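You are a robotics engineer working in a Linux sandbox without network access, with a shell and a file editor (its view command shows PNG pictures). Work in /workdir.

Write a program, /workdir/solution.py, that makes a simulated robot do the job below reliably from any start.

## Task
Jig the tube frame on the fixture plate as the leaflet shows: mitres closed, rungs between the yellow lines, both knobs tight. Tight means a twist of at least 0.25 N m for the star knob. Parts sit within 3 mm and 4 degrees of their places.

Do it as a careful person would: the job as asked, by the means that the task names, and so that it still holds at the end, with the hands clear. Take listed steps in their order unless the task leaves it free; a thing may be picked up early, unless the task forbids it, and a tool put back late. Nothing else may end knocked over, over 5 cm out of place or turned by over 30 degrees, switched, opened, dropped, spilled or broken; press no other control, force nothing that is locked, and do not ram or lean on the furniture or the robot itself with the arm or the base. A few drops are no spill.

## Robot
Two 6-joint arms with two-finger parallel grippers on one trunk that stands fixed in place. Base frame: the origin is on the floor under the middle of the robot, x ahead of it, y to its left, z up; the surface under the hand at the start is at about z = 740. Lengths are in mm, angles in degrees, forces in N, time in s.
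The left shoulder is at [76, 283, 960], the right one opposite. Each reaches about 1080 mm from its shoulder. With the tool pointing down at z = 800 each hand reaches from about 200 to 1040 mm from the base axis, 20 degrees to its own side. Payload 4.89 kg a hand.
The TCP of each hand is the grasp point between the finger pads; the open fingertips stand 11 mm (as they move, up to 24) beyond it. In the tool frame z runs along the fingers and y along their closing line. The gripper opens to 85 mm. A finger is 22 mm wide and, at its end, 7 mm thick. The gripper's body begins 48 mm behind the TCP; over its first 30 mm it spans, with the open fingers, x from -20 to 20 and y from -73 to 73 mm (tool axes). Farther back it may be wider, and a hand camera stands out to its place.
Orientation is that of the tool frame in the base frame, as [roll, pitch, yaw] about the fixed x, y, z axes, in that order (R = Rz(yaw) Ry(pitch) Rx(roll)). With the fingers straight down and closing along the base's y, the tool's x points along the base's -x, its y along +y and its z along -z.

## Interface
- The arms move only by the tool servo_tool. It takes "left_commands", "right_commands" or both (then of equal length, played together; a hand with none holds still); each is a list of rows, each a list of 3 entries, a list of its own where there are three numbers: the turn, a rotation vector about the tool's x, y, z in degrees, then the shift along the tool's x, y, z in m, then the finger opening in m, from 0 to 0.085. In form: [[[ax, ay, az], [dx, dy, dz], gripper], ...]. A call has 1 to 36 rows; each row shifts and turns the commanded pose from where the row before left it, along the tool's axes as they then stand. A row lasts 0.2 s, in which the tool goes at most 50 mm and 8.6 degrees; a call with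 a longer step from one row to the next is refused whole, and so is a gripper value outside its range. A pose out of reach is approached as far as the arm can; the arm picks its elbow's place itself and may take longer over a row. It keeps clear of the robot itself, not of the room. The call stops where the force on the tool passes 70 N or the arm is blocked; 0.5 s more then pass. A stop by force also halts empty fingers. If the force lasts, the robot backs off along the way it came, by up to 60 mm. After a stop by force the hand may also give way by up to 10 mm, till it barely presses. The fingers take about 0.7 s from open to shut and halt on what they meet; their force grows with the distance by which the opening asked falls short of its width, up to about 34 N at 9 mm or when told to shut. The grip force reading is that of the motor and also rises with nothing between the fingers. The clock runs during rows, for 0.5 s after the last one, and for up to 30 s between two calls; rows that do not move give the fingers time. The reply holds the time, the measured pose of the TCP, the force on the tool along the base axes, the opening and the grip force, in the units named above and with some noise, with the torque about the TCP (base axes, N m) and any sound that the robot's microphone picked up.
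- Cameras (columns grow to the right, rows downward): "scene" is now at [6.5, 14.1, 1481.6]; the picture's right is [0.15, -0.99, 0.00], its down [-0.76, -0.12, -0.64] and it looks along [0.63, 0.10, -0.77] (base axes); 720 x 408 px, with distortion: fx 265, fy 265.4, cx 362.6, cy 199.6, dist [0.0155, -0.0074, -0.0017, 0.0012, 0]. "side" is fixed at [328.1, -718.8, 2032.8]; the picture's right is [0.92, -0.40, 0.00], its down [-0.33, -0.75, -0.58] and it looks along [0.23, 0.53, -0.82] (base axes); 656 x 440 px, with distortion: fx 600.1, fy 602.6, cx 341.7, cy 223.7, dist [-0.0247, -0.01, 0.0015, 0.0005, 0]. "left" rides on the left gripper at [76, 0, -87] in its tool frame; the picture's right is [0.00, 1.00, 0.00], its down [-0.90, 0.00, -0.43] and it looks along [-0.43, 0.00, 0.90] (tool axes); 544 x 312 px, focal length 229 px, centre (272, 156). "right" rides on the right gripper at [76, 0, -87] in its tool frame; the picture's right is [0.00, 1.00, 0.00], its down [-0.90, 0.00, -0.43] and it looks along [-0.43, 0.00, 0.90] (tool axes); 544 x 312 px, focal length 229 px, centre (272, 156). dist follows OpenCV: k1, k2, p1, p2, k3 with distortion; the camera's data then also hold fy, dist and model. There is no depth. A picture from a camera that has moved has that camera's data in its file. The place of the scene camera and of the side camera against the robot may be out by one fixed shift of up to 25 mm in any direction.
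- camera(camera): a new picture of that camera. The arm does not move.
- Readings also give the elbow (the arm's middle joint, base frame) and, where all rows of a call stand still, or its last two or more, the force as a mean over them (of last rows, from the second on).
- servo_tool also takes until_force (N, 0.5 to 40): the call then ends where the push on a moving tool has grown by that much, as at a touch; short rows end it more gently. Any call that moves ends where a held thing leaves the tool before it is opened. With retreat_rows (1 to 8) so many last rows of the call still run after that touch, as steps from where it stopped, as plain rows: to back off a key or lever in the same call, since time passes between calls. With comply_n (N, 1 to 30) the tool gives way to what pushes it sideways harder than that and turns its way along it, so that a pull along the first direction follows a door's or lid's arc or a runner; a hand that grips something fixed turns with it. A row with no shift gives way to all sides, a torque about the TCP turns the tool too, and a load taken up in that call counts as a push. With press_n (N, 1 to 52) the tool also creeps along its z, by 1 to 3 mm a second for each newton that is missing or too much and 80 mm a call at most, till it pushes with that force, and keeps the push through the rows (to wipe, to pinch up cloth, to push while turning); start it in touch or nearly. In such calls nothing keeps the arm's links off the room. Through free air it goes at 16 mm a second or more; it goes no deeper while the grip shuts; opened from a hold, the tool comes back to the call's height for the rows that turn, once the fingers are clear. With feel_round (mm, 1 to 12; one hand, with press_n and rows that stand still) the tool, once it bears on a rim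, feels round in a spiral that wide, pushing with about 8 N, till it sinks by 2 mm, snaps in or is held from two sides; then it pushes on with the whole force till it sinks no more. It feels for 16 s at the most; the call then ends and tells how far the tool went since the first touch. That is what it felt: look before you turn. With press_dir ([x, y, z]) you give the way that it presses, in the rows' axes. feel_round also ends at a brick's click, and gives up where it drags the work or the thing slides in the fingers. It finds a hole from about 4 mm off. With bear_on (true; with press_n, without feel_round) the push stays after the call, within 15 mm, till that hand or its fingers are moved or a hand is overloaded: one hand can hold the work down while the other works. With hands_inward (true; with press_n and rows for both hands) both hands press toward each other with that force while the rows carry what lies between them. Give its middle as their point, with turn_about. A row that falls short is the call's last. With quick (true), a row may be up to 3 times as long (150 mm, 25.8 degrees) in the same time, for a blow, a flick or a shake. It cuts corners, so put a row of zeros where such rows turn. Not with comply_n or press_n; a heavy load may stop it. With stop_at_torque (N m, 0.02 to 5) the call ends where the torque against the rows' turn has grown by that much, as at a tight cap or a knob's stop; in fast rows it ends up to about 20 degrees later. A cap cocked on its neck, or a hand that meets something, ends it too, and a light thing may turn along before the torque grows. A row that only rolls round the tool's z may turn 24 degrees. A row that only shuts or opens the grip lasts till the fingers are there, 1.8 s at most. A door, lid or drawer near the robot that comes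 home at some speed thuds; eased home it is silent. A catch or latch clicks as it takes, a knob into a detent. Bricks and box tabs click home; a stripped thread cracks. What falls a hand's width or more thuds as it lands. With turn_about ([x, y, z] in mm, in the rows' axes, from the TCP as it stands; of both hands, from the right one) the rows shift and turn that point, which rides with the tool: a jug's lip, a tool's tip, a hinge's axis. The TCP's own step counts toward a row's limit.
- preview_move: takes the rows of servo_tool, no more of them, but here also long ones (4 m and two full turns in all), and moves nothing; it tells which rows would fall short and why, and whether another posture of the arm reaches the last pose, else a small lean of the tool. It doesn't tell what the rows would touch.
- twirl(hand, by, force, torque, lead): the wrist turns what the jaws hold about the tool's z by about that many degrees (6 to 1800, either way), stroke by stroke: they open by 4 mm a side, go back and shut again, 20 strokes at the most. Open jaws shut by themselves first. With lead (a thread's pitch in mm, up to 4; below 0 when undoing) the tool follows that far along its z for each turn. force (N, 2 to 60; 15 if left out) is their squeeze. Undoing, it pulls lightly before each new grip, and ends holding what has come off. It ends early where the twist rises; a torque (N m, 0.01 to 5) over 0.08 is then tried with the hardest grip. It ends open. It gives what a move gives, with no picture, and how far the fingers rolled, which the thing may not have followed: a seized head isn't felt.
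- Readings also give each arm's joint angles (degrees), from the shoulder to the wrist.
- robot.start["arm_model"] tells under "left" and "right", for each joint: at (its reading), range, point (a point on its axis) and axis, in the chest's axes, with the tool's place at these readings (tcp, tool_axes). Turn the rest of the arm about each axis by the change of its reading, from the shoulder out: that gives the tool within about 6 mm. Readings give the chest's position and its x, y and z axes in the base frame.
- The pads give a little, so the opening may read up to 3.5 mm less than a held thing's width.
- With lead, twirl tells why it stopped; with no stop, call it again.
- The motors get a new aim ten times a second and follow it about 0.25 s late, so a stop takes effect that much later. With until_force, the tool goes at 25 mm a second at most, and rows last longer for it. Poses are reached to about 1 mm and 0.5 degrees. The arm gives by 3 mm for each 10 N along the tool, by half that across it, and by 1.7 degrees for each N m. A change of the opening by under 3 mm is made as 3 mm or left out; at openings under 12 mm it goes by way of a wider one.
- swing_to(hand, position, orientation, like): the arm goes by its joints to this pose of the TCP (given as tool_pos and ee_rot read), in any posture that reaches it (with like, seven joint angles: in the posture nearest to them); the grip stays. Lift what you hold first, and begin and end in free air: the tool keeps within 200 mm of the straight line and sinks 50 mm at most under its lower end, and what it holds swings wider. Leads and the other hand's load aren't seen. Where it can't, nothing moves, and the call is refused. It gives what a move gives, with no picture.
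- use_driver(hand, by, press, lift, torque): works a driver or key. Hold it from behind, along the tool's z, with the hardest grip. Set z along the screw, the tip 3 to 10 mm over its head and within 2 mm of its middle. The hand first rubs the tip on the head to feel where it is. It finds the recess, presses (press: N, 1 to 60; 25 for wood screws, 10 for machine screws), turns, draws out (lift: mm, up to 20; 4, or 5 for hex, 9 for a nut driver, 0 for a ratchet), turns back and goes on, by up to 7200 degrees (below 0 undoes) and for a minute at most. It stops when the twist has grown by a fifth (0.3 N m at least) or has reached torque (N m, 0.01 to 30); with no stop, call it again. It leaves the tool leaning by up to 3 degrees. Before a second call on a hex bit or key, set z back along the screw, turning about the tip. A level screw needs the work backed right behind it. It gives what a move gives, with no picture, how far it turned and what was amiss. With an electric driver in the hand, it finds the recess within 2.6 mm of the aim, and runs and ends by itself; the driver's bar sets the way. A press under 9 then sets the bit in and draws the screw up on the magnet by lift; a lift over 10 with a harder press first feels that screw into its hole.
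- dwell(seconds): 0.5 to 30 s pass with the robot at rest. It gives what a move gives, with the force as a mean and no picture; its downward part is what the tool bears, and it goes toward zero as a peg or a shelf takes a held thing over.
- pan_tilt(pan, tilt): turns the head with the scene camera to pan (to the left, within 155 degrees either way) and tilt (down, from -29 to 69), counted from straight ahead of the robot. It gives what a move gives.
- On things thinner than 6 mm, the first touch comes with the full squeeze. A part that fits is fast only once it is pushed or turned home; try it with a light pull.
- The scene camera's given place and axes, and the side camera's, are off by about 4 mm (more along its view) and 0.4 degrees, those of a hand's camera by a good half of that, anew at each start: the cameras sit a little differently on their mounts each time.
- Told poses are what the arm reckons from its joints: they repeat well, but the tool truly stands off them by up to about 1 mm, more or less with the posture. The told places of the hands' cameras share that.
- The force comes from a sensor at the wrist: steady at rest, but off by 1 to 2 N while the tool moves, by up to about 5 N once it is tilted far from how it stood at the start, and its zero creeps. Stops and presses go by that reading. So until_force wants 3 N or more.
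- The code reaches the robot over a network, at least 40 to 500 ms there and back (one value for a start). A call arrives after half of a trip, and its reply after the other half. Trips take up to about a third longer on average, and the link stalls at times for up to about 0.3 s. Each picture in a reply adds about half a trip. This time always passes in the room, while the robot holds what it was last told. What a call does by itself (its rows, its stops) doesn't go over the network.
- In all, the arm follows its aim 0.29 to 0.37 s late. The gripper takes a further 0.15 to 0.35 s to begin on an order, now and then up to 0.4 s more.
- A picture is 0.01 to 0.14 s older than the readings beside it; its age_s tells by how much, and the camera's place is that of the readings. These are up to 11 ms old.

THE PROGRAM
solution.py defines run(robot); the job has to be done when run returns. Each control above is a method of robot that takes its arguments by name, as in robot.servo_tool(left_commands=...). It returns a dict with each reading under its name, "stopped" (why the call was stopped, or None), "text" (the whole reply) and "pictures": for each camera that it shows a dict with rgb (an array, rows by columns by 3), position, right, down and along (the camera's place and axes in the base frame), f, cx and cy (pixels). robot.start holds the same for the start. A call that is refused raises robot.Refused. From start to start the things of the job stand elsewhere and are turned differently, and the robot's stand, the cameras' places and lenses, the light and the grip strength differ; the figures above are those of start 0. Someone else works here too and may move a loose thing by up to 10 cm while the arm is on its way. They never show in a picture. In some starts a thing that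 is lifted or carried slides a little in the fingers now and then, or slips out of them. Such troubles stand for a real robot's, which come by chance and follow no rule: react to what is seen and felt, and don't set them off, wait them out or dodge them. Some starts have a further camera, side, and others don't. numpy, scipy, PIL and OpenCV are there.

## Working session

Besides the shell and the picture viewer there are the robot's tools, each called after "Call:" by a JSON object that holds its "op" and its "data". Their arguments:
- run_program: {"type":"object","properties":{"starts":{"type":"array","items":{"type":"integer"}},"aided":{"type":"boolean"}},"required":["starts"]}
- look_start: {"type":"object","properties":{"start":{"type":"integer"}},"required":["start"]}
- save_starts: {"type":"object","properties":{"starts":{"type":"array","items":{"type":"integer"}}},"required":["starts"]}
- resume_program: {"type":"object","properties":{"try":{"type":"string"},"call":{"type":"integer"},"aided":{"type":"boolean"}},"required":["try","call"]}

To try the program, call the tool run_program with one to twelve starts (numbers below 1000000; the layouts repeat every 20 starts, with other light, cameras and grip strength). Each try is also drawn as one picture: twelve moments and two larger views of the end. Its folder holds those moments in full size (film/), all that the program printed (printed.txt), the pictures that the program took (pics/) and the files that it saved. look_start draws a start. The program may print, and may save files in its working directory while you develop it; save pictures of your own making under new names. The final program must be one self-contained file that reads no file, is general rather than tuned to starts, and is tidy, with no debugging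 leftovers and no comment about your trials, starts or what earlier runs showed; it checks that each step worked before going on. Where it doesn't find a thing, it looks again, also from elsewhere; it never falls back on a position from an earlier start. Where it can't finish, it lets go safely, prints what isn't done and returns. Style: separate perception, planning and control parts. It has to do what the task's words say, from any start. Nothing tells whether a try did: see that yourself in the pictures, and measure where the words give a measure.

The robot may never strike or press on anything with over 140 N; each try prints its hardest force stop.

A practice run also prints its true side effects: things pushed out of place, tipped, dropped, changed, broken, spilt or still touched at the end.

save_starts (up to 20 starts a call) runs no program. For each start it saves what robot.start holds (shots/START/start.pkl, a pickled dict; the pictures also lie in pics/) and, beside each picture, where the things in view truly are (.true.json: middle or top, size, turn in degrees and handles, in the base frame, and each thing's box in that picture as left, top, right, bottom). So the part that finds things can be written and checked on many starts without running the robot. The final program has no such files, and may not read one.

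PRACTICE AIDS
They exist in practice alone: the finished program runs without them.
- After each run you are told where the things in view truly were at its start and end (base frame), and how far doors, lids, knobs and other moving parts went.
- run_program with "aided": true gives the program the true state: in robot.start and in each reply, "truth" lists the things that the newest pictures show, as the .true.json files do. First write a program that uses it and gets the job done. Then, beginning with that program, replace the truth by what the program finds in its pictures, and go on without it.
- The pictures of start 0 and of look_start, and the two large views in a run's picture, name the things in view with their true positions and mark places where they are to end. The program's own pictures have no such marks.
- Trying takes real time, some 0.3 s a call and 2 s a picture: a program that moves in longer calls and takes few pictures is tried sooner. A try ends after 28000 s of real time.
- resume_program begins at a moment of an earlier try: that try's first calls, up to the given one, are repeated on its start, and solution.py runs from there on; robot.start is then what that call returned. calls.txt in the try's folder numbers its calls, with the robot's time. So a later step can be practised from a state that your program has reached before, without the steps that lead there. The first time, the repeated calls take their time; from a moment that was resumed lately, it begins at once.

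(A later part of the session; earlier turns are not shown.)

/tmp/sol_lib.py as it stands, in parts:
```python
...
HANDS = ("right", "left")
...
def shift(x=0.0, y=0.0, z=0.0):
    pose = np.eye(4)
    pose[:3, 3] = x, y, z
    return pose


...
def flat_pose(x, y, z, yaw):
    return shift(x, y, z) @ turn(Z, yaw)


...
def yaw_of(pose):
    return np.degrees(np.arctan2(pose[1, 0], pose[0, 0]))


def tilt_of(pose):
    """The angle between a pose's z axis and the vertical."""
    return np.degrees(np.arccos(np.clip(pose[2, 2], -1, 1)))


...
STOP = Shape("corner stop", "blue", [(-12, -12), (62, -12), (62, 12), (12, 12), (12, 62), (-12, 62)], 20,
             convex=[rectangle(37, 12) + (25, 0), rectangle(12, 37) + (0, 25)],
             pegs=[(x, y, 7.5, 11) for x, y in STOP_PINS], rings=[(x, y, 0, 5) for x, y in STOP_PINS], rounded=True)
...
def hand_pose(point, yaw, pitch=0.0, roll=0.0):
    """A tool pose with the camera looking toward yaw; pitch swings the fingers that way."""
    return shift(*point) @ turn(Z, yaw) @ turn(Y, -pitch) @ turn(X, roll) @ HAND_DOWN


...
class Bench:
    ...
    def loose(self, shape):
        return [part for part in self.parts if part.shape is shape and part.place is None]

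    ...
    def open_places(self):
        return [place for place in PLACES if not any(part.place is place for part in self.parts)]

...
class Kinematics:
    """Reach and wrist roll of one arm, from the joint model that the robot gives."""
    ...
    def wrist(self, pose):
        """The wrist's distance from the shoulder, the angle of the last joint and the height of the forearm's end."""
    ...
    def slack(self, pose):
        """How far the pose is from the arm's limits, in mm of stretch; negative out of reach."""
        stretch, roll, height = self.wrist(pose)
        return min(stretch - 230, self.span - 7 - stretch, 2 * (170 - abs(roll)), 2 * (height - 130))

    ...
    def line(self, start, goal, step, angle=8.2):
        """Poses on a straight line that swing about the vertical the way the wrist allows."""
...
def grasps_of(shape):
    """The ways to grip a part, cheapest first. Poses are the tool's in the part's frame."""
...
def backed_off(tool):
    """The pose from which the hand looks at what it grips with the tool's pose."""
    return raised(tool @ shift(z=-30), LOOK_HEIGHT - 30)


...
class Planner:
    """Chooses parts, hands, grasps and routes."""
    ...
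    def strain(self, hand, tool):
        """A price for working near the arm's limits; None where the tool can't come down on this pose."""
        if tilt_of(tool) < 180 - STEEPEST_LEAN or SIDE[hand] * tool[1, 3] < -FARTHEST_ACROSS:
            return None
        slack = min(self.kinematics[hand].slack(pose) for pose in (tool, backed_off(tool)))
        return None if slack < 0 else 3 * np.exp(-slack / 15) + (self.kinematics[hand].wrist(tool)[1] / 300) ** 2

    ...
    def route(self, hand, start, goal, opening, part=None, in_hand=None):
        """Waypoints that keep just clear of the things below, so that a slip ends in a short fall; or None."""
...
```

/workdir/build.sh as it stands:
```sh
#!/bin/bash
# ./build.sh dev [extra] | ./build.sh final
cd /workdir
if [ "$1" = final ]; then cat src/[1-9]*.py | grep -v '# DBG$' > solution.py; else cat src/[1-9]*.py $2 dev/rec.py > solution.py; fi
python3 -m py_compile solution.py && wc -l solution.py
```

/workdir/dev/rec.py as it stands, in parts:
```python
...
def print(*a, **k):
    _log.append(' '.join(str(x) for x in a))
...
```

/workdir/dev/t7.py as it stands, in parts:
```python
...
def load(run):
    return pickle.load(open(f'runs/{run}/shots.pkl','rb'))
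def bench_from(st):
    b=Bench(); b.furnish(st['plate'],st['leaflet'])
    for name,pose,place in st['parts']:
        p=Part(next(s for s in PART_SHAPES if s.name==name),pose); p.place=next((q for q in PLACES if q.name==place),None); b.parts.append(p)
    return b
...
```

Call:
{"op": "run_program", "data": {"starts": [200,201,202,203,204,205,206,207,208,209], "aided": false}}

```text
start 200: the program ran to its end; ended at 1155 s after 360 calls; force stops 0; side effects: none; picture: runs/040_start200/film.png
truly, at the start (base frame, mm): corner stop middle [460.0, -152.0, 756.0], turned 140.0 degrees; corner stop middle [803.0, -384.0, 756.0], turned 123.0 degrees; corner stop middle [674.0, -358.0, 756.0], turned -150.0 degrees; corner stop middle [697.0, -221.0, 756.0], turned -77.0 degrees; long mitred tube middle [618.0, 286.0, 752.0], turned 3.0 degrees; short mitred tube middle [569.0, 422.0, 752.0], turned 3.0 degrees; square-cut rung middle [807.0, 421.0, 752.0], turned 9.0 degrees; red clamp bar middle [859.0, 147.0, 746.0], turned -94.0 degrees; long mitred tube middle [731.0, 359.0, 752.0], turned -4.0 degrees; short mitred tube middle [643.0, 518.0, 752.0], turned -14.0 degrees; square-cut rung middle [881.0, 484.0, 752.0], turned -13.0 degrees; red clamp bar middle [845.0, -55.0, 746.0], turned -90.0 degrees; star knob middle [783.0, -170.0, 753.0], turned -22.0 degrees; star knob middle [796.0, -268.0, 753.0], turned 60.0 degrees
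truly, at the end (base frame, mm): corner stop middle [600.0, -100.0, 766.0], turned -180.0 degrees; corner stop middle [600.0, 200.0, 766.0], turned 90.0 degrees; corner stop middle [750.0, -100.0, 766.0], turned -90.0 degrees; corner stop middle [750.0, 200.0, 766.0], turned 0.0 degrees; long mitred tube middle [599.0, 50.0, 774.0], turned -90.0 degrees; short mitred tube middle [675.0, -99.0, 774.0], turned 0.0 degrees; square-cut rung middle [675.0, 0.0, 774.0], turned 0.0 degrees; red clamp bar middle [676.0, -50.0, 793.0], turned 0.0 degrees; long mitred tube middle [751.0, 49.0, 774.0], turned 90.0 degrees; short mitred tube middle [676.0, 198.0, 774.0], turned -180.0 degrees; square-cut rung middle [676.0, 100.0, 774.0], turned 0.0 degrees; red clamp bar middle [675.0, 150.0, 793.0], turned 180.0 degrees; star knob middle [675.0, 150.0, 812.0], turned -102.0 degrees; star knob middle [675.0, -50.0, 812.0], turned 18.0 degrees
Looking again, as the grip missed.
The frame is jigged and both knobs are tight.

start 201: the program ran to its end; ended at 766 s after 342 calls; force stops 0; side effects: none; picture: runs/040_start201/film.png
truly, at the start (base frame, mm): corner stop middle [744.0, -459.0, 756.0], turned 162.0 degrees; corner stop middle [522.0, -329.0, 756.0], turned 23.0 degrees; corner stop middle [734.0, -313.0, 756.0], turned 79.0 degrees; corner stop middle [888.0, -452.0, 756.0], turned 114.0 degrees; long mitred tube middle [798.0, 305.0, 752.0], turned -1.0 degrees; short mitred tube middle [730.0, 412.0, 752.0], turned 4.0 degrees; square-cut rung middle [971.0, 405.0, 752.0], turned -4.0 degrees; red clamp bar middle [956.0, 133.0, 746.0], turned -95.0 degrees; long mitred tube middle [866.0, 355.0, 752.0], turned -2.0 degrees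; short mitred tube middle [743.0, 518.0, 752.0], turned 4.0 degrees; square-cut rung middle [906.0, 491.0, 752.0], turned -29.0 degrees; red clamp bar middle [933.0, -80.0, 746.0], turned -96.0 degrees; star knob middle [964.0, -217.0, 753.0], turned -124.0 degrees; star knob middle [852.0, -220.0, 753.0], turned -69.0 degrees
truly, at the end (base frame, mm): corner stop middle [700.0, -100.0, 766.0], turned -180.0 degrees; corner stop middle [850.0, 200.0, 766.0], turned 0.0 degrees; corner stop middle [700.0, 200.0, 766.0], turned 90.0 degrees; corner stop middle [850.0, -100.0, 766.0], turned -90.0 degrees; long mitred tube middle [851.0, 50.0, 774.0], turned 90.0 degrees; short mitred tube middle [775.0, -98.0, 774.0], turned 0.0 degrees; square-cut rung middle [775.0, 100.0, 774.0], turned -180.0 degrees; red clamp bar middle [990.0, 131.0, 746.0], turned -86.0 degrees; long mitred tube middle [699.0, 51.0, 774.0], turned -90.0 degrees; short mitred tube middle [775.0, 199.0, 774.0], turned -180.0 degrees; square-cut rung middle [775.0, 0.0, 774.0], turned 0.0 degrees; red clamp bar middle [775.0, -50.0, 793.0], turned -180.0 degrees; star knob middle [964.0, -217.0, 753.0], turned -124.0 degrees; star knob middle [852.0, -220.0, 753.0], turned -69.0 degrees
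Looking again, as the grip missed.
Looking again, as stopped in row 1 (left hand): the held thing left the tool; the commanded pose is now the measured one.
Stopped, as no clamp bar can be found and gripped.
Not done: left clamp bar, right star knob, left star knob

start 202: the program ran to its end; ended at 925 s after 298 calls; force stops 0; side effects: none; picture: runs/040_start202/film.png
truly, at the start (base frame, mm): corner stop middle [435.0, -32.0, 756.0], turned 1.0 degrees; corner stop middle [441.0, -253.0, 756.0], turned -116.0 degrees; corner stop middle [558.0, -153.0, 756.0], turned 162.0 degrees; corner stop middle [620.0, -275.0, 756.0], turned 168.0 degrees; long mitred tube middle [694.0, 347.0, 752.0], turned -1.0 degrees; short mitred tube middle [654.0, 455.0, 752.0], turned -1.0 degrees; square-cut rung middle [835.0, 462.0, 752.0], turned -1.0 degrees; red clamp bar middle [842.0, 211.0, 746.0], turned -88.0 degrees; long mitred tube middle [657.0, 402.0, 752.0], turned 2.0 degrees; short mitred tube middle [601.0, 555.0, 752.0], turned 30.0 degrees; square-cut rung middle [860.0, 544.0, 752.0], turned -14.0 degrees; red clamp bar middle [842.0, -16.0, 746.0], turned -85.0 degrees; star knob middle [710.0, -139.0, 753.0], turned -59.0 degrees; star knob middle [900.0, -323.0, 753.0], turned 141.0 degrees
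truly, at the end (base frame, mm): corner stop middle [600.0, 250.0, 766.0], turned 90.0 degrees; corner stop middle [750.0, 250.0, 766.0], turned 0.0 degrees; corner stop middle [750.0, -50.0, 766.0], turned -90.0 degrees; corner stop middle [600.0, -50.0, 766.0], turned -180.0 degrees; long mitred tube middle [751.0, 100.0, 774.0], turned 90.0 degrees; short mitred tube middle [675.0, 249.0, 774.0], turned -180.0 degrees; square-cut rung middle [675.0, 50.0, 774.0], turned 0.0 degrees; red clamp bar middle [676.0, 0.0, 793.0], turned 0.0 degrees; long mitred tube middle [599.0, 100.0, 774.0], turned -90.0 degrees; short mitred tube middle [674.0, -49.0, 774.0], turned 0.0 degrees; square-cut rung middle [675.0, 150.0, 774.0], turned 0.0 degrees; red clamp bar middle [675.0, 200.0, 793.0], turned -180.0 degrees; star knob middle [675.0, 0.0, 812.0], turned -162.0 degrees; star knob middle [675.0, 200.0, 812.0], turned 131.0 degrees
The frame is jigged and both knobs are tight.

start 203: the program ran to its end; ended at 991 s after 341 calls; force stops 0; side effects: none; picture: runs/040_start203/film.png
truly, at the start (base frame, mm): corner stop middle [641.0, -261.0, 756.0], turned -136.0 degrees; corner stop middle [543.0, -431.0, 756.0], turned -8.0 degrees; corner stop middle [780.0, -223.0, 756.0], turned -47.0 degrees; corner stop middle [750.0, -416.0, 756.0], turned 159.0 degrees; long mitred tube middle [733.0, 286.0, 752.0], turned 4.0 degrees; short mitred tube middle [692.0, 412.0, 752.0], turned 2.0 degrees; square-cut rung middle [926.0, 411.0, 752.0], turned -1.0 degrees; red clamp bar middle [935.0, 159.0, 746.0], turned 92.0 degrees; long mitred tube middle [760.0, 351.0, 752.0], turned 3.0 degrees; short mitred tube middle [649.0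, 503.0, 752.0], turned 1.0 degrees; square-cut rung middle [886.0, 531.0, 752.0], turned 25.0 degrees; red clamp bar middle [940.0, -66.0, 746.0], turned -76.0 degrees; star knob middle [872.0, -202.0, 753.0], turned -84.0 degrees; star knob middle [972.0, -338.0, 753.0], turned -26.0 degrees
truly, at the end (base frame, mm): corner stop middle [850.0, -100.0, 766.0], turned -90.0 degrees; corner stop middle [850.0, 200.0, 766.0], turned 0.0 degrees; corner stop middle [700.0, 200.0, 766.0], turned 90.0 degrees; corner stop middle [700.0, -100.0, 766.0], turned -180.0 degrees; long mitred tube middle [699.0, 50.0, 774.0], turned -90.0 degrees; short mitred tube middle [775.0, -99.0, 774.0], turned 0.0 degrees; square-cut rung middle [774.0, 99.0, 774.0], turned 0.0 degrees; red clamp bar middle [775.0, -50.0, 793.0], turned 0.0 degrees; long mitred tube middle [851.0, 50.0, 774.0], turned 90.0 degrees; short mitred tube middle [775.0, 199.0, 774.0], turned 180.0 degrees; square-cut rung middle [774.0, -1.0, 774.0], turned 0.0 degrees; red clamp bar middle [775.0, 149.0, 793.0], turned 0.0 degrees; star knob middle [775.0, -50.0, 812.0], turned -92.0 degrees; star knob middle [775.0, 150.0, 812.0], turned -37.0 degrees
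The frame is jigged and both knobs are tight.

start 204: the program ran to its end; ended at 435 s after 165 calls; force stops 0; side effects: none; picture: runs/040_start204/film.png
truly, at the start (base frame, mm): corner stop middle [712.0, -504.0, 756.0], turned 161.0 degrees; corner stop middle [607.0, -468.0, 756.0], turned -85.0 degrees; corner stop middle [469.0, -349.0, 756.0], turned -117.0 degrees; corner stop middle [440.0, -481.0, 756.0], turned 13.0 degrees; long mitred tube middle [767.0, 149.0, 752.0], turned 6.0 degrees; short mitred tube middle [640.0, 264.0, 752.0], turned 0.0 degrees; square-cut rung middle [851.0, 274.0, 752.0], turned 5.0 degrees; red clamp bar middle [854.0, 4.0, 746.0], turned -84.0 degrees; long mitred tube middle [795.0, 217.0, 752.0], turned -2.0 degrees; short mitred tube middle [622.0, 349.0, 752.0], turned 21.0 degrees; square-cut rung middle [889.0, 336.0, 752.0], turned 8.0 degrees; red clamp bar middle [844.0, -197.0, 746.0], turned -87.0 degrees; star knob middle [715.0, -327.0, 753.0], turned -115.0 degrees; star knob middle [841.0, -472.0, 753.0], turned 81.0 degrees
truly, at the end (base frame, mm): corner stop middle [600.0, -250.0, 766.0], turned -180.0 degrees; corner stop middle [460.0, 0.0, 756.0], turned 30.0 degrees; corner stop middle [750.0, -250.0, 766.0], turned -90.0 degrees; corner stop middle [600.0, 50.0, 766.0], turned 90.0 degrees; long mitred tube middle [767.0, 149.0, 752.0], turned 6.0 degrees; short mitred tube middle [640.0, 264.0, 752.0], turned 0.0 degrees; square-cut rung middle [851.0, 274.0, 752.0], turned 5.0 degrees; red clamp bar middle [854.0, 4.0, 746.0], turned -84.0 degrees; long mitred tube middle [795.0, 217.0, 752.0], turned -2.0 degrees; short mitred tube middle [622.0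, 349.0, 752.0], turned 21.0 degrees; square-cut rung middle [889.0, 336.0, 752.0], turned 8.0 degrees; red clamp bar middle [844.0, -197.0, 746.0], turned -87.0 degrees; star knob middle [715.0, -327.0, 753.0], turned -115.0 degrees; star knob middle [841.0, -472.0, 753.0], turned 81.0 degrees
Looking again, as the corner stop has left the fingers.
Looking again, as there is no free way.
Looking again, as there is no free way.
Looking again, as there is no free way.
Looking again, as there is no free way.
Looking again, as there is no free way.
Looking again, as there is no free way.
Looking again, as there is no free way.
Looking again, as there is no free way.
Looking again, as there is no free way.
Not done: far left corner stop, far long tube, near long tube, right short tube, left short tube, right rung, left rung, right clamp bar, left clamp bar, right star knob, left star knob

start 205: the program ran to its end; ended at 1043 s after 344 calls; force stops 0; side effects: none; picture: runs/040_start205/film.png
truly, at the start (base frame, mm): corner stop middle [500.0, -126.0, 756.0], turned 43.0 degrees; corner stop middle [648.0, -183.0, 756.0], turned -27.0 degrees; corner stop middle [991.0, -293.0, 756.0], turned 99.0 degrees; corner stop middle [544.0, -384.0, 756.0], turned 54.0 degrees; long mitred tube middle [797.0, 334.0, 752.0], turned 3.0 degrees; short mitred tube middle [616.0, 476.0, 752.0], turned 2.0 degrees; square-cut rung middle [797.0, 461.0, 752.0], turned -2.0 degrees; red clamp bar middle [858.0, 184.0, 746.0], turned -86.0 degrees; long mitred tube middle [632.0, 402.0, 752.0], turned 2.0 degrees; short mitred tube middle [596.0, 552.0, 752.0], turned -9.0 degrees; square-cut rung middle [770.0, 580.0, 752.0], turned -16.0 degrees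; red clamp bar middle [861.0, -55.0, 746.0], turned -104.0 degrees; star knob middle [748.0, -179.0, 753.0], turned -113.0 degrees; star knob middle [821.0, -259.0, 753.0], turned -57.0 degrees
truly, at the end (base frame, mm): corner stop middle [750.0, -50.0, 766.0], turned -90.0 degrees; corner stop middle [600.0, 250.0, 766.0], turned 90.0 degrees; corner stop middle [750.0, 250.0, 766.0], turned 0.0 degrees; corner stop middle [600.0, -50.0, 766.0], turned -180.0 degrees; long mitred tube middle [599.0, 100.0, 774.0], turned -90.0 degrees; short mitred tube middle [674.0, -50.0, 774.0], turned 0.0 degrees; square-cut rung middle [674.0, 49.0, 774.0], turned 0.0 degrees; red clamp bar middle [675.0, 0.0, 793.0], turned 0.0 degrees; long mitred tube middle [751.0, 99.0, 774.0], turned 90.0 degrees; short mitred tube middle [675.0, 248.0, 774.0], turned 180.0 degrees; square-cut rung middle [674.0, 149.0, 774.0], turned 0.0 degrees; red clamp bar middle [676.0, 200.0, 793.0], turned 180.0 degrees; star knob middle [675.0, 0.0, 812.0], turned -153.0 degrees; star knob middle [675.0, 200.0, 812.0], turned -35.0 degrees
Looking again, as the fingers met something.
The frame is jigged and both knobs are tight.

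start 206: the program ran to its end; ended at 1011 s after 352 calls; force stops 0; side effects: none; picture: runs/040_start206/film.png
truly, at the start (base frame, mm): corner stop middle [596.0, -296.0, 756.0], turned -78.0 degrees; corner stop middle [526.0, -449.0, 756.0], turned -6.0 degrees; corner stop middle [711.0, -325.0, 756.0], turned 74.0 degrees; corner stop middle [753.0, -482.0, 756.0], turned 62.0 degrees; long mitred tube middle [711.0, 186.0, 752.0], turned 4.0 degrees; short mitred tube middle [690.0, 314.0, 752.0], turned 0.0 degrees; square-cut rung middle [953.0, 269.0, 752.0], turned -29.0 degrees; red clamp bar middle [913.0, 64.0, 746.0], turned -89.0 degrees; long mitred tube middle [701.0, 269.0, 752.0], turned 1.0 degrees; short mitred tube middle [612.0, 375.0, 752.0], turned -173.0 degrees; square-cut rung middle [815.0, 451.0, 752.0], turned -179.0 degrees; red clamp bar middle [888.0, -188.0, 746.0], turned -94.0 degrees; star knob middle [904.0, -382.0, 753.0], turned 36.0 degrees; star knob middle [833.0, -334.0, 753.0], turned -132.0 degrees
truly, at the end (base frame, mm): corner stop middle [800.0, -200.0, 766.0], turned -90.0 degrees; corner stop middle [800.0, 100.0, 766.0], turned 0.0 degrees; corner stop middle [650.0, 100.0, 766.0], turned 90.0 degrees; corner stop middle [650.0, -200.0, 766.0], turned -180.0 degrees; long mitred tube middle [650.0, -50.0, 774.0], turned -90.0 degrees; short mitred tube middle [725.0, 99.0, 774.0], turned 180.0 degrees; square-cut rung middle [725.0, 0.0, 774.0], turned -180.0 degrees; red clamp bar middle [725.0, -151.0, 793.0], turned 0.0 degrees; long mitred tube middle [801.0, -50.0, 774.0], turned 90.0 degrees; short mitred tube middle [726.0, -199.0, 774.0], turned 0.0 degrees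; square-cut rung middle [724.0, -100.0, 774.0], turned -180.0 degrees; red clamp bar middle [725.0, 51.0, 793.0], turned 0.0 degrees; star knob middle [725.0, 50.0, 812.0], turned -34.0 degrees; star knob middle [725.0, -150.0, 812.0], turned -154.0 degrees
Looking again, as the star knob needs a new grip.
The frame is jigged and both knobs are tight.

start 207: the program ran to its end; ended at 1002 s after 331 calls; force stops 0; side effects: none; picture: runs/040_start207/film.png
truly, at the start (base frame, mm): corner stop middle [705.0, -351.0, 756.0], turned -134.0 degrees; corner stop middle [476.0, -404.0, 756.0], turned -110.0 degrees; corner stop middle [644.0, -534.0, 756.0], turned -92.0 degrees; corner stop middle [946.0, -405.0, 756.0], turned 31.0 degrees; long mitred tube middle [725.0, 140.0, 752.0], turned 3.0 degrees; short mitred tube middle [620.0, 268.0, 752.0], turned 1.0 degrees; square-cut rung middle [845.0, 268.0, 752.0], turned -1.0 degrees; red clamp bar middle [834.0, 16.0, 746.0], turned -103.0 degrees; long mitred tube middle [771.0, 205.0, 752.0], turned 4.0 degrees; short mitred tube middle [699.0, 362.0, 752.0], turned 0.0 degrees; square-cut rung middle [920.0, 330.0, 752.0], turned 1.0 degrees; red clamp bar middle [837.0, -230.0, 746.0], turned -99.0 degrees; star knob middle [808.0, -383.0, 753.0], turned -89.0 degrees; star knob middle [826.0, -463.0, 753.0], turned 93.0 degrees
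truly, at the end (base frame, mm): corner stop middle [600.0, -250.0, 766.0], turned -180.0 degrees; corner stop middle [750.0, -250.0, 766.0], turned -90.0 degrees; corner stop middle [600.0, 51.0, 766.0], turned 90.0 degrees; corner stop middle [750.0, 50.0, 766.0], turned 0.0 degrees; long mitred tube middle [751.0, -100.0, 774.0], turned 90.0 degrees; short mitred tube middle [676.0, -250.0, 774.0], turned 0.0 degrees; square-cut rung middle [675.0, -150.0, 774.0], turned 0.0 degrees; red clamp bar middle [675.0, 0.0, 793.0], turned 0.0 degrees; long mitred tube middle [599.0, -100.0, 774.0], turned -90.0 degrees; short mitred tube middle [674.0, 50.0, 774.0], turned 180.0 degrees; square-cut rung middle [675.0, -50.0, 774.0], turned 0.0 degrees; red clamp bar middle [674.0, -199.0, 793.0], turned 0.0 degrees; star knob middle [675.0, 0.0, 812.0], turned -104.0 degrees; star knob middle [675.0, -200.0, 812.0], turned 76.0 degrees
Looking again, as the long tube has shifted in the fingers.
The frame is jigged and both knobs are tight.

start 208: the program ran to its end; ended at 1072 s after 337 calls; force stops 0; side effects: none; picture: runs/040_start208/film.png
truly, at the start (base frame, mm): corner stop middle [656.0, -189.0, 756.0], turned -125.0 degrees; corner stop middle [641.0, -344.0, 756.0], turned 83.0 degrees; corner stop middle [773.0, -227.0, 756.0], turned -76.0 degrees; corner stop middle [772.0, -416.0, 756.0], turned 157.0 degrees; long mitred tube middle [788.0, 286.0, 752.0], turned 2.0 degrees; short mitred tube middle [672.0, 419.0, 752.0], turned 4.0 degrees; square-cut rung middle [948.0, 418.0, 752.0], turned -6.0 degrees; red clamp bar middle [896.0, 140.0, 746.0], turned -86.0 degrees; long mitred tube middle [775.0, 350.0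, 752.0], turned 6.0 degrees; short mitred tube middle [671.0, 475.0, 752.0], turned -1.0 degrees; square-cut rung middle [872.0, 500.0, 752.0], turned 31.0 degrees; red clamp bar middle [885.0, -65.0, 746.0], turned -92.0 degrees; star knob middle [865.0, -209.0, 753.0], turned 85.0 degrees; star knob middle [972.0, -342.0, 753.0], turned 125.0 degrees
truly, at the end (base frame, mm): corner stop middle [800.0, -100.0, 766.0], turned -90.0 degrees; corner stop middle [650.0, 200.0, 766.0], turned 90.0 degrees; corner stop middle [800.0, 200.0, 766.0], turned 0.0 degrees; corner stop middle [650.0, -100.0, 766.0], turned -180.0 degrees; long mitred tube middle [649.0, 50.0, 774.0], turned -90.0 degrees; short mitred tube middle [725.0, -99.0, 774.0], turned 0.0 degrees; square-cut rung middle [725.0, 99.0, 774.0], turned 180.0 degrees; red clamp bar middle [724.0, -50.0, 793.0], turned 0.0 degrees; long mitred tube middle [801.0, 50.0, 774.0], turned 90.0 degrees; short mitred tube middle [725.0, 198.0, 774.0], turned -180.0 degrees; square-cut rung middle [725.0, 0.0, 774.0], turned 0.0 degrees; red clamp bar middle [726.0, 150.0, 793.0], turned 0.0 degrees; star knob middle [725.0, -50.0, 812.0], turned 82.0 degrees; star knob middle [725.0, 150.0, 812.0], turned 140.0 degrees
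Looking again, as the grip missed.
The frame is jigged and both knobs are tight.

start 209: the program ran to its end; ended at 937 s after 307 calls; force stops 0; side effects: none; picture: runs/040_start209/film.png
truly, at the start (base frame, mm): corner stop middle [687.0, -275.0, 756.0], turned 124.0 degrees; corner stop middle [674.0, -409.0, 756.0], turned 179.0 degrees; corner stop middle [451.0, -259.0, 756.0], turned -85.0 degrees; corner stop middle [878.0, -384.0, 756.0], turned -176.0 degrees; long mitred tube middle [720.0, 228.0, 752.0], turned 4.0 degrees; short mitred tube middle [581.0, 375.0, 752.0], turned -3.0 degrees; square-cut rung middle [756.0, 371.0, 752.0], turned 9.0 degrees; red clamp bar middle [868.0, 78.0, 746.0], turned -91.0 degrees; long mitred tube middle [710.0, 310.0, 752.0], turned -2.0 degrees; short mitred tube middle [642.0, 464.0, 752.0], turned -25.0 degrees; square-cut rung middle [894.0, 443.0, 752.0], turned 15.0 degrees; red clamp bar middle [834.0, -109.0, 746.0], turned -97.0 degrees; star knob middle [884.0, -248.0, 753.0], turned -122.0 degrees; star knob middle [826.0, -506.0, 753.0], turned -142.0 degrees
truly, at the end (base frame, mm): corner stop middle [600.0, 150.0, 766.0], turned 90.0 degrees; corner stop middle [600.0, -150.0, 766.0], turned -180.0 degrees; corner stop middle [750.0, 150.0, 766.0], turned 0.0 degrees; corner stop middle [750.0, -150.0, 766.0], turned -90.0 degrees; long mitred tube middle [599.0, 0.0, 774.0], turned -90.0 degrees; short mitred tube middle [675.0, -149.0, 774.0], turned 0.0 degrees; square-cut rung middle [675.0, -50.0, 774.0], turned 0.0 degrees; red clamp bar middle [675.0, -100.0, 793.0], turned 0.0 degrees; long mitred tube middle [751.0, 0.0, 774.0], turned 90.0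 degrees; short mitred tube middle [675.0, 149.0, 774.0], turned 180.0 degrees; square-cut rung middle [674.0, 50.0, 774.0], turned 0.0 degrees; red clamp bar middle [674.0, 100.0, 793.0], turned 0.0 degrees; star knob middle [675.0, 100.0, 812.0], turned -166.0 degrees; star knob middle [675.0, -100.0, 812.0], turned -163.0 degrees
The frame is jigged and both knobs are tight.
```

```bash
cd /workdir && cp solution.py dev/final_v1.py && ./build.sh dev && tail -30 runs/040_start204/calls.txt | cut -c1-200
```

```text
2033 solution.py
136 354.3 s servo_tool
137 354.6 s camera
138 359.6 s servo_tool
139 359.9 s camera
140 361.6 s servo_tool
141 363.9 s servo_tool
142 366.3 s servo_tool
143 366.6 s camera
144 370.5 s servo_tool
145 371.8 s servo_tool
146 377.8 s servo_tool
147 378.0 s camera
148 380.7 s servo_tool
149 380.9 s camera
150 384.8 s servo_tool
151 385.1 s camera
152 390.6 s servo_tool
153 390.8 s camera
154 409.6 s servo_tool
155 409.9 s camera
156 411.6 s servo_tool
157 413.8 s servo_tool
158 415.5 s servo_tool
159 415.8 s camera
160 421.4 s servo_tool
161 423.8 s servo_tool
162 425.3 s servo_tool
163 427.1 s servo_tool
164 430.0 s servo_tool
165 435.0 s servo_tool
```

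Call:
{"op": "run_program", "data": {"starts": [201,204], "aided": true}}

```text
start 201: the program ran to its end; ended at 697 s after 320 calls; force stops 0; side effects: none; picture: runs/041_start201/film.png
truly, at the start (base frame, mm): corner stop middle [744.0, -459.0, 756.0], turned 162.0 degrees; corner stop middle [522.0, -329.0, 756.0], turned 23.0 degrees; corner stop middle [734.0, -313.0, 756.0], turned 79.0 degrees; corner stop middle [888.0, -452.0, 756.0], turned 114.0 degrees; long mitred tube middle [798.0, 305.0, 752.0], turned -1.0 degrees; short mitred tube middle [730.0, 412.0, 752.0], turned 4.0 degrees; square-cut rung middle [971.0, 405.0, 752.0], turned -4.0 degrees; red clamp bar middle [956.0, 133.0, 746.0], turned -95.0 degrees; long mitred tube middle [866.0, 355.0, 752.0], turned -2.0 degrees; short mitred tube middle [743.0, 518.0, 752.0], turned 4.0 degrees; square-cut rung middle [906.0, 491.0, 752.0], turned -29.0 degrees; red clamp bar middle [933.0, -80.0, 746.0], turned -96.0 degrees; star knob middle [964.0, -217.0, 753.0], turned -124.0 degrees; star knob middle [852.0, -220.0, 753.0], turned -69.0 degrees
truly, at the end (base frame, mm): corner stop middle [700.0, -100.0, 766.0], turned -180.0 degrees; corner stop middle [850.0, 200.0, 766.0], turned 0.0 degrees; corner stop middle [700.0, 200.0, 766.0], turned 90.0 degrees; corner stop middle [850.0, -100.0, 766.0], turned -90.0 degrees; long mitred tube middle [851.0, 50.0, 774.0], turned 90.0 degrees; short mitred tube middle [775.0, -99.0, 774.0], turned 0.0 degrees; square-cut rung middle [774.0, 100.0, 774.0], turned 180.0 degrees; red clamp bar middle [992.0, 131.0, 746.0], turned -85.0 degrees; long mitred tube middle [699.0, 50.0, 774.0], turned -90.0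 degrees; short mitred tube middle [774.0, 199.0, 774.0], turned 180.0 degrees; square-cut rung middle [775.0, 0.0, 774.0], turned 0.0 degrees; red clamp bar middle [774.0, -49.0, 793.0], turned 0.0 degrees; star knob middle [964.0, -217.0, 753.0], turned -124.0 degrees; star knob middle [852.0, -220.0, 753.0], turned -69.0 degrees

start 204: the program ran to its end; ended at 1177 s after 369 calls; force stops 0; side effects: none; picture: runs/041_start204/film.png
truly, at the start (base frame, mm): corner stop middle [712.0, -504.0, 756.0], turned 161.0 degrees; corner stop middle [607.0, -468.0, 756.0], turned -85.0 degrees; corner stop middle [469.0, -349.0, 756.0], turned -117.0 degrees; corner stop middle [440.0, -481.0, 756.0], turned 13.0 degrees; long mitred tube middle [767.0, 149.0, 752.0], turned 6.0 degrees; short mitred tube middle [640.0, 264.0, 752.0], turned 0.0 degrees; square-cut rung middle [851.0, 274.0, 752.0], turned 5.0 degrees; red clamp bar middle [854.0, 4.0, 746.0], turned -84.0 degrees; long mitred tube middle [795.0, 217.0, 752.0], turned -2.0 degrees; short mitred tube middle [622.0, 349.0, 752.0], turned 21.0 degrees; square-cut rung middle [889.0, 336.0, 752.0], turned 8.0 degrees; red clamp bar middle [844.0, -197.0, 746.0], turned -87.0 degrees; star knob middle [715.0, -327.0, 753.0], turned -115.0 degrees; star knob middle [841.0, -472.0, 753.0], turned 81.0 degrees
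truly, at the end (base frame, mm): corner stop middle [600.0, -250.0, 766.0], turned -180.0 degrees; corner stop middle [750.0, 50.0, 766.0], turned 0.0 degrees; corner stop middle [750.0, -250.0, 766.0], turned -90.0 degrees; corner stop middle [600.0, 50.0, 766.0], turned 90.0 degrees; long mitred tube middle [751.0, -100.0, 774.0], turned 90.0 degrees; short mitred tube middle [675.0, -248.0, 774.0], turned 0.0 degrees; square-cut rung middle [675.0, -150.0, 774.0], turned 0.0 degrees; red clamp bar middle [676.0, -1.0, 793.0], turned 0.0 degrees; long mitred tube middle [599.0, -100.0, 774.0], turned -90.0 degrees; short mitred tube middle [675.0, 49.0, 774.0], turned 180.0 degrees; square-cut rung middle [674.0, -51.0, 774.0], turned 0.0 degrees; red clamp bar middle [675.0, -200.0, 793.0], turned -180.0 degrees; star knob middle [675.0, 0.0, 812.0], turned -35.0 degrees; star knob middle [675.0, -200.0, 812.0], turned 71.0 degrees
```

```bash
cd /workdir && tail -62 runs/041_start201/log.txt | grep -v "check" | cut -c1-200; echo; sed -n 1,75p runs/041_start204/log.txt | grep -v "check\|settle\|found" | cut -c1-160; sed -n 84,125p runs/040_start204/calls.txt | tr '\n' ';'; ls runs/040_start204 runs/040_start204/pics | tail -40 | tr '\n' ' '
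```

```text
[223] right clamp bar: left stage cost 5.9 [956. 133. 746.]
    confirm [ 0.4   0.13 -0.01] s1.00 w1.00 n107
   [228] servo_tool stopped: stopped in row 1 (left hand): the held thing left the tool; the commanded pose is now the measured one
Looking again, as stopped in row 1 (left hand): the held thing left the tool; the commanded pose is now the measured one.
  TROUBLE 230 ('clamp bar', array([956., 133., 746.]))
  found clamp bar [(array([992., 130.]), 1.0)]
       true red clamp bar [992.0, 131.0, 746.0] -85.0 0
[248] right clamp bar: right stage cost 11.2 [932. -80. 746.]
    confirm [ 0.46 -0.94  0.34] s1.00 w1.00 n97
    closed w26.4 [-1.  -0.9 -0.1] [ 0.1  -0.09 -0.02] [-0.47 -0.03  0.41 -0.23  0.08  0.2 ]
    held0 [ 0.81  0.57  0.4   0.1  -0.11 -0.7 ] s1.00 w1.00 n91
[258] right clamp bar: right direct cost 0.1 [560. -90. 746.]
    confirm [ 1.35 -1.91  0.47] s1.00 w1.00 n174
    closed w26.1 [ 0.2 -0.7 -0.7] [-0.08  0.01 -0.05] [-0.37  0.17 -0.17 -0.1   0.1   0.17]
    held0 [ 0.36  0.61 -0.6  -0.01 -0.23 -0.08] s1.00 w1.00 n138
    held1 [-0.6   0.51 -0.43 -0.01  0.24 -0.04] s0.97 w1.00 n138 w26.1 [ 0.8 -0.1 -2. ] [0.02 0.11 0.  ]
    plate [ 0.21  0.72  1.25  0.03 -0.03  0.08] s0.98 w1.00 n314
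    settle by [ 0.33  0.7  -0.49] [-0.28  0.13  0.38]
    settle by [ 0.23  0.7  -0.09] [-0.28  0.02 -0.12]
    settle [ 0.33 -0.3  -0.49] [-0.28  0.02 -0.12]
    stop gap 0.4 [ 0.01 -0.96  0.37 -0.28 -0.27  0.12] [0.4 0.5 0. ] [-0.07  0.19 -0.02]
    seated [ 0.07 -0.69  0.08] s0.85 w1.00 n164
Stopped, as no clamp bar can be found and gripped.
Not done: left clamp bar, right star knob, left star knob
rss 374 cpu 56

right [-0.85  2.5  -1.39 -0.17 -0.11  0.33 -0.91] [674.54 -99.2  761.6 ]
left [-0.95 -0.41 -4.12  0.11 -0.02 -0.02 -0.73] [ 674.71 -100.96  762.4 ]
  fallen star knob [ 839.8 -472.4  755. ] tilt 2.1 s0.89 w1.00 n341
[89] near right corner stop: right direct cost 0.0 [ 711. -503.  756.]
    confirm [ 0.05  0.99 -0.06] s1.00 w1.00 n174
    closed w24.1 [ 1.3 -0.6  1. ] [0.04 0.17 0.01] [ 0.27  0.04 -0.64  0.2   0.2   0.2 ]
    held0 [-1.37  0.36  1.78  0.4   0.88 -0.1 ] s0.92 w1.00 n149
    held1 [-0.12  0.46  0.84  0.07 -0.7   0.1 ] s0.88 w0.97 n149 w24.1 [ 0.8 -0.5 -1.5] [ 0.03  0.08 -0.01]
    plate [ 0.26  1.84 -0.8   0.05  0.01 -0.01] s0.90 w0.90 n333
    stop gap 0.3 [-0.27 -0.34  0.37  0.18  0.09  0.1 ] [ 0.4 -0.1 -0.4] [-0.03 -0.03 -0.04]
    seated [-0.24 -0.38  0.13] s1.00 w1.00 n174
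[104] far right corner stop: right direct cost 0.1 [ 468. -349.  756.]
    confirm [1.08 0.25 0.  ] s0.97 w1.00 n174
    closed w24.1 [ 0.5 -0.2  0.6] [0.01 0.1  0.03] [-0.24 -0.58  0.17 -0.2  -0.1   0.09]
    held0 [-0.24  0.45  0.67  0.17 -0.19 -0.06] s0.72 w1.00 n149
    held1 [-0.56  0.67  0.69  0.22  0.64 -0.04] s0.90 w1.00 n150 w24.1 [ 0.5 -0.5 -1.6] [ 0.06  0.05 -0.02]
    plate [ 0.12  2.38 -1.   -0.   -0.06 -0.09] s0.84 w1.00 n175
    stop gap 0.7 [ 0.38 -0.21  0.57 -0.06 -0.16  0.22] [ 0.4 -0.4 -1. ] [ 0.11  0.09 -0.01]
    seated [ 0.08 -0.3   0.01] s0.98 w1.00 n174
[120] near left corner stop: right direct cost 0.1 [ 440. -480.  756.]
    confirm [-0.55 -0.06 -0.38] s1.00 w1.00 n174
    closed w24.1 [ 0.8 -0.2  0.4] [-0.01  0.11 -0.01] [ 0.46  0.11  0.27 -0.1  -0.2   0.15]
    held0 [-0.86 -0.3   0.81 -0.13 -0.28 -0.11] s0.98 w1.00 n150
    held1 [-0.48  0.47  0.12  0.01 -0.29 -0.04] s0.86 w1.00 n149 w24.1 [ 0.7 -0.9 -0.9] [ 0.16  0.08 -0.01]
    plate [-1.08  1.62 -0.25 -0.04 -0.04 -0.06] s0.94 w0.84 n325
    stop gap 0.1 [-0.13  0.01  0.15 -0.05  0.23  0.19] [ 0.2 -0.1 -1.2] [-0.03  0.03 -0.01]
    seated [-0.56 -0.15 -0.02] s1.00 w1.00 n174
[135] far left corner stop: right direct cost 0.7 [ 606. -468.  756.]
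    confirm [ 0.24 -0.56 -0.43] s1.00 w1.00 n174
    met [  0.18  -0.81 -14.72   0.1   -0.1   -0.11] [ 0.6 -0.3  1.4] [ 0.06  0.14 -0.01]
Looking again, as the fingers met something.
  TROUBLE 141 ('corner stop', array([ 607., -467.,  756.]))
  fallen corner stop [ 683.8 -419.   754.8] tilt 0.6 s0.86 w1.00 n679
       true corner stop [684.0, -419.0, 756.0] -84.0 0
[150] far left corner stop: right direct cost 1.3 [ 683. -419.  755.]
    confirm [ 0.89 -0.35 -0.16] s0.98 w1.00 n174
    closed w24.1 [ 0.5 -1.   0.5] [ 0.09  0.06 -0.01] [-0.45  0.27 -0.27 -0.3   0.1   0.09]
    held0 [ 0.01 -0.7   0.87 -0.37  0.36 -0.17] s0.89 w1.00 n148
    short [ 0.06  0.2  -5.02 -0.4   0.3  -0.01]
84 247.1 s camera;85 251.1 s servo_tool;86 251.4 s camera;87 254.9 s servo_tool;88 255.2 s camera;89 267.5 s servo_tool;90 271.8 s servo_tool;91 272.1 s camera;92 273.8 s servo_tool;93 276.1 s servo_tool;94 278.5 s servo_tool;95 278.8 s camera;96 283.4 s servo_tool;97 283.7 s camera;98 285.0 s servo_tool;99 286.3 s servo_tool;100 287.7 s servo_tool;101 289.0 s servo_tool;102 290.3 s servo_tool;103 293.2 s servo_tool;104 294.7 s servo_tool;105 296.4 s servo_tool;106 296.7 s camera;107 300.7 s servo_tool;108 301.0 s camera;109 302.7 s servo_tool;110 304.8 s servo_tool;111 307.2 s servo_tool;112 307.5 s camera;113 312.1 s servo_tool;114 312.4 s camera;115 313.7 s servo_tool;116 315.1 s servo_tool;117 316.4 s servo_tool;118 317.7 s servo_tool;119 320.2 s servo_tool;120 321.7 s servo_tool;121 323.4 s servo_tool;122 323.7 s camera;123 330.3 s servo_tool;124 330.6 s camera;125 332.3 s servo_tool;114_right.json 114_right.png 118_right.json 118_right.png 121_right.json 121_right.png 130_right.json 130_right.png 133_right.json 133_right.png 137_right.json 137_right.png 139_right.json 139_right.png 148_right.json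 148_right.png 150_right.json 150_right.png 155_right.json 155_right.png 157_right.json 157_right.png 165_right.json 165_right.png 167_right.json 167_right.png 171_right.json 171_right.png 176_right.json 176_right.png 178_right.json 178_right.png 180_right.json 180_right.png 182_right.json 182_right.png 185_right.json 185_right.png 189_right.json 189_right.png 
```

```bash
cd /workdir && cat > dev/t31.py <<'E'
from t7 import *
D=load('041_start204'); st=D['states'][135]; b=bench_from(st)
K={h:Kinematics(D['start'],h) for h in HANDS}; P=Planner(b,K)
place=b.open_places()[0]; part=b.loose(STOP)[0]
rest=hand_pose((350,-680,1060),0)
part.pose=flat_pose(460,0,771,30)@shift(-25,-25,0)
for p in (flat_pose(460,0,771,30)@shift(-25,-25,0),):
  for g in grasps_of(STOP):
    if g.cost>1.2 or g.opening!=42: continue
    tool=p@g.held
    if P.strain('right',tool) is None: continue
    s=backed_off(tool); r=P.route('right',s,rest,85)
    print(s[:3,3],'yaw %.0f'%yaw_of(s),np.round(K['right'].wrist(s)),r is not None)
    if r is None:
        for q in K['right'].line(s,rest,60): print('    ',q[:3,3],np.round(K['right'].wrist(q)))
print(K['right'].base,K['right'].span)
E
python3 dev/t31.py
```

```text
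[475.1  -20.15 853.16] yaw -150 [480.   0. 355.] True
[436.85  -9.9  853.16] yaw -60 [461. -87. 355.] True
[480.29 -17.15 853.16] yaw -150 [486.   0. 355.] True
[433.85  -4.71 853.16] yaw -60 [462. -86. 355.] True
[  60.2 -419.9  959.9] 817.0104003997977
```

```bash
cd /workdir && python3 - <<'E'
import json,glob
for f in sorted(glob.glob('runs/040_start204/pics/1[6-8]*_right.json')):
    j=json.load(open(f)); print(f[-14:],[round(x) for x in j['position']],[round(x,2) for x in j['along']],[round(x,2) for x in j['right']])
E
cat > dev/t31.py <<'E'
from t7 import *
D=load('041_start204'); st=D['states'][135]; b=bench_from(st)
K={h:Kinematics(D['start'],h) for h in HANDS}; P=Planner(b,K)
place=b.open_places()[0]; part=b.loose(STOP)[0]
rest=hand_pose((350,-680,1060),0); shown=0
for yaw in (30,120,210,300):
  p=part.pose=flat_pose(460,0,771,yaw)@shift(-25,-25,0)
  for g in grasps_of(STOP):
    if g.cost>5 or g.opening!=42: continue
    tool=p@g.held
    if P.strain('right',tool) is None: continue
    s=backed_off(tool); r=P.route('right',s,rest,85)
    if r is None:
        print(yaw,s[:3,3],'yaw %.0f'%yaw_of(s),tilt_of(s),np.round(K['right'].wrist(s)),r is not None)
        if shown<1:
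            shown+=1
            for q in K['right'].line(s,rest,60,20): print('    ',q[:3,3],np.round(K['right'].wrist(q)))
E
python3 dev/t31.py
```

```text
165_right.json [526, 76, 952] [0.43, -0.0, -0.9] [0.01, 1.0, 0.0]
167_right.json [636, -539, 940] [-0.05, 0.43, -0.9] [-1.0, -0.09, 0.01]
171_right.json [638, -536, 866] [-0.03, 0.42, -0.91] [-1.0, -0.08, -0.0]
176_right.json [633, -220, 1031] [0.3, 0.0, -0.95] [-0.0, 1.0, 0.0]
178_right.json [524, -220, 971] [0.61, -0.0, -0.79] [-0.0, 1.0, -0.0]
180_right.json [643, -330, 980] [0.13, 0.49, -0.86] [-0.97, 0.26, 0.0]
182_right.json [643, -130, 980] [0.15, -0.41, -0.9] [0.94, 0.34, -0.0]
185_right.json [725, -223, 995] [-0.41, -0.09, -0.91] [-0.22, 0.98, -0.0]
189_right.json [702, -227, 930] [-0.4, -0.09, -0.91] [-0.22, 0.98, -0.01]
```

```bash
cd /workdir && cat > solution.py <<'E'
def run(robot):
    print({k: v for k, v in robot.start.items() if 'tool_pos' in k or 'ee_rot' in k or 'joint' in k or 'width' in k})
E
```

```text
(no output)
```

Call:
{"op": "resume_program", "data": {"try": "040_start204", "call": 163, "aided": true}}

```text
start 204: the program ran to its end; ended at 427 s after 0 calls; force stops 0; side effects: none; picture: runs/042_start204/film.png
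truly, at the start (base frame, mm): corner stop middle [712.0, -504.0, 756.0], turned 161.0 degrees; corner stop middle [607.0, -468.0, 756.0], turned -85.0 degrees; corner stop middle [469.0, -349.0, 756.0], turned -117.0 degrees; corner stop middle [440.0, -481.0, 756.0], turned 13.0 degrees; long mitred tube middle [767.0, 149.0, 752.0], turned 6.0 degrees; short mitred tube middle [640.0, 264.0, 752.0], turned 0.0 degrees; square-cut rung middle [851.0, 274.0, 752.0], turned 5.0 degrees; red clamp bar middle [854.0, 4.0, 746.0], turned -84.0 degrees; long mitred tube middle [795.0, 217.0, 752.0], turned -2.0 degrees; short mitred tube middle [622.0, 349.0, 752.0], turned 21.0 degrees; square-cut rung middle [889.0, 336.0, 752.0], turned 8.0 degrees; red clamp bar middle [844.0, -197.0, 746.0], turned -87.0 degrees; star knob middle [715.0, -327.0, 753.0], turned -115.0 degrees; star knob middle [841.0, -472.0, 753.0], turned 81.0 degrees
truly, at the end (base frame, mm): corner stop middle [600.0, -250.0, 766.0], turned -180.0 degrees; corner stop middle [460.0, 0.0, 756.0], turned 30.0 degrees; corner stop middle [750.0, -250.0, 766.0], turned -90.0 degrees; corner stop middle [600.0, 50.0, 766.0], turned 90.0 degrees; long mitred tube middle [767.0, 149.0, 752.0], turned 6.0 degrees; short mitred tube middle [640.0, 264.0, 752.0], turned 0.0 degrees; square-cut rung middle [851.0, 274.0, 752.0], turned 5.0 degrees; red clamp bar middle [854.0, 4.0, 746.0], turned -84.0 degrees; long mitred tube middle [795.0, 217.0, 752.0], turned -2.0 degrees; short mitred tube middle [622.0, 349.0, 752.0], turned 21.0 degrees; square-cut rung middle [889.0, 336.0, 752.0], turned 8.0 degrees; red clamp bar middle [844.0, -197.0, 746.0], turned -87.0 degrees; star knob middle [715.0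, -327.0, 753.0], turned -115.0 degrees; star knob middle [841.0, -472.0, 753.0], turned 81.0 degrees
{'left_tool_pos': [350.9, 680.7, 1058.6], 'left_ee_rot': [-179.8, 0.3, 179.8], 'left_width': 85.3, 'left_joint angles': [-62.1, -16.4, 0.0, 116.2, 99.8, 89.7, -62.4], 'right_tool_pos': [415.0, 3.5, 847.5], 'right_ee_rot': [-180.0, 40.0, -150.0], 'right_width': 33.1, 'right_joint angles': [38.4, 26.2, 0.0, 135.6, 201.5, 95.3, 6.4], "right joints allow a turn about the tool's z of": [160.0, -180.0]}
```

```bash
cd /workdir && cat > dev/t31.py <<'E'
from t7 import *
D=load('041_start204'); st=D['states'][135]; b=bench_from(st)
K={h:Kinematics(D['start'],h) for h in HANDS}; P=Planner(b,K)
part=b.loose(STOP)[0]; part.pose=flat_pose(460,0,771,210)@shift(-25,-25,0)
rest=hand_pose((350,-680,1060),0)
s=shift(415,3.5,847.5); s[:3,:3]=Rotation.from_euler('xyz',[-180,40,-150],degrees=True).as_matrix()
print(s[:3,2],P.route('right',s,rest,85) is not None)
for q in [s]+K['right'].line(s,rest,60,20): print('    ',q[:3,3],np.round(K['right'].wrist(q)),round(K['right'].slack(q)))
print(D['start']['arm_model']['right']['range'])
E
python3 dev/t31.py
```

```text
[ 0.56  0.32 -0.77] False
     [415.    3.5 847.5] [310.   6. 229.] 80
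     [409.58 -53.46 865.21] [270.   4. 260.] 40
     [ 404.17 -110.42  882.92] [237.   0. 290.] 7
     [ 398.75 -167.38  900.62] [214.  -5. 320.] -16
     [ 393.33 -224.33  918.33] [204. -13. 351.] -26
     [ 387.92 -281.29  936.04] [208. -22. 382.] -22
     [ 382.5  -338.25  953.75] [224. -32. 412.] -6
     [ 377.08 -395.21  971.46] [249. -42. 442.] 19
     [ 371.67 -452.17  989.17] [279. -50. 470.] 49
     [ 366.25 -509.12 1006.88] [312. -55. 495.] 82
     [ 360.83 -566.08 1024.58] [349. -59. 519.] 119
     [ 355.42 -623.04 1042.29] [390. -61. 541.] 160
     [ 350. -680. 1060.] [433. -62. 562.] 203
[[-170.0, 170.0], [-95.0, 112.0], [0.0, 0.0], [2.0, 164.0], [-66.0, 273.0], [-170.0, 170.0], [-175.0, 175.0]]
```

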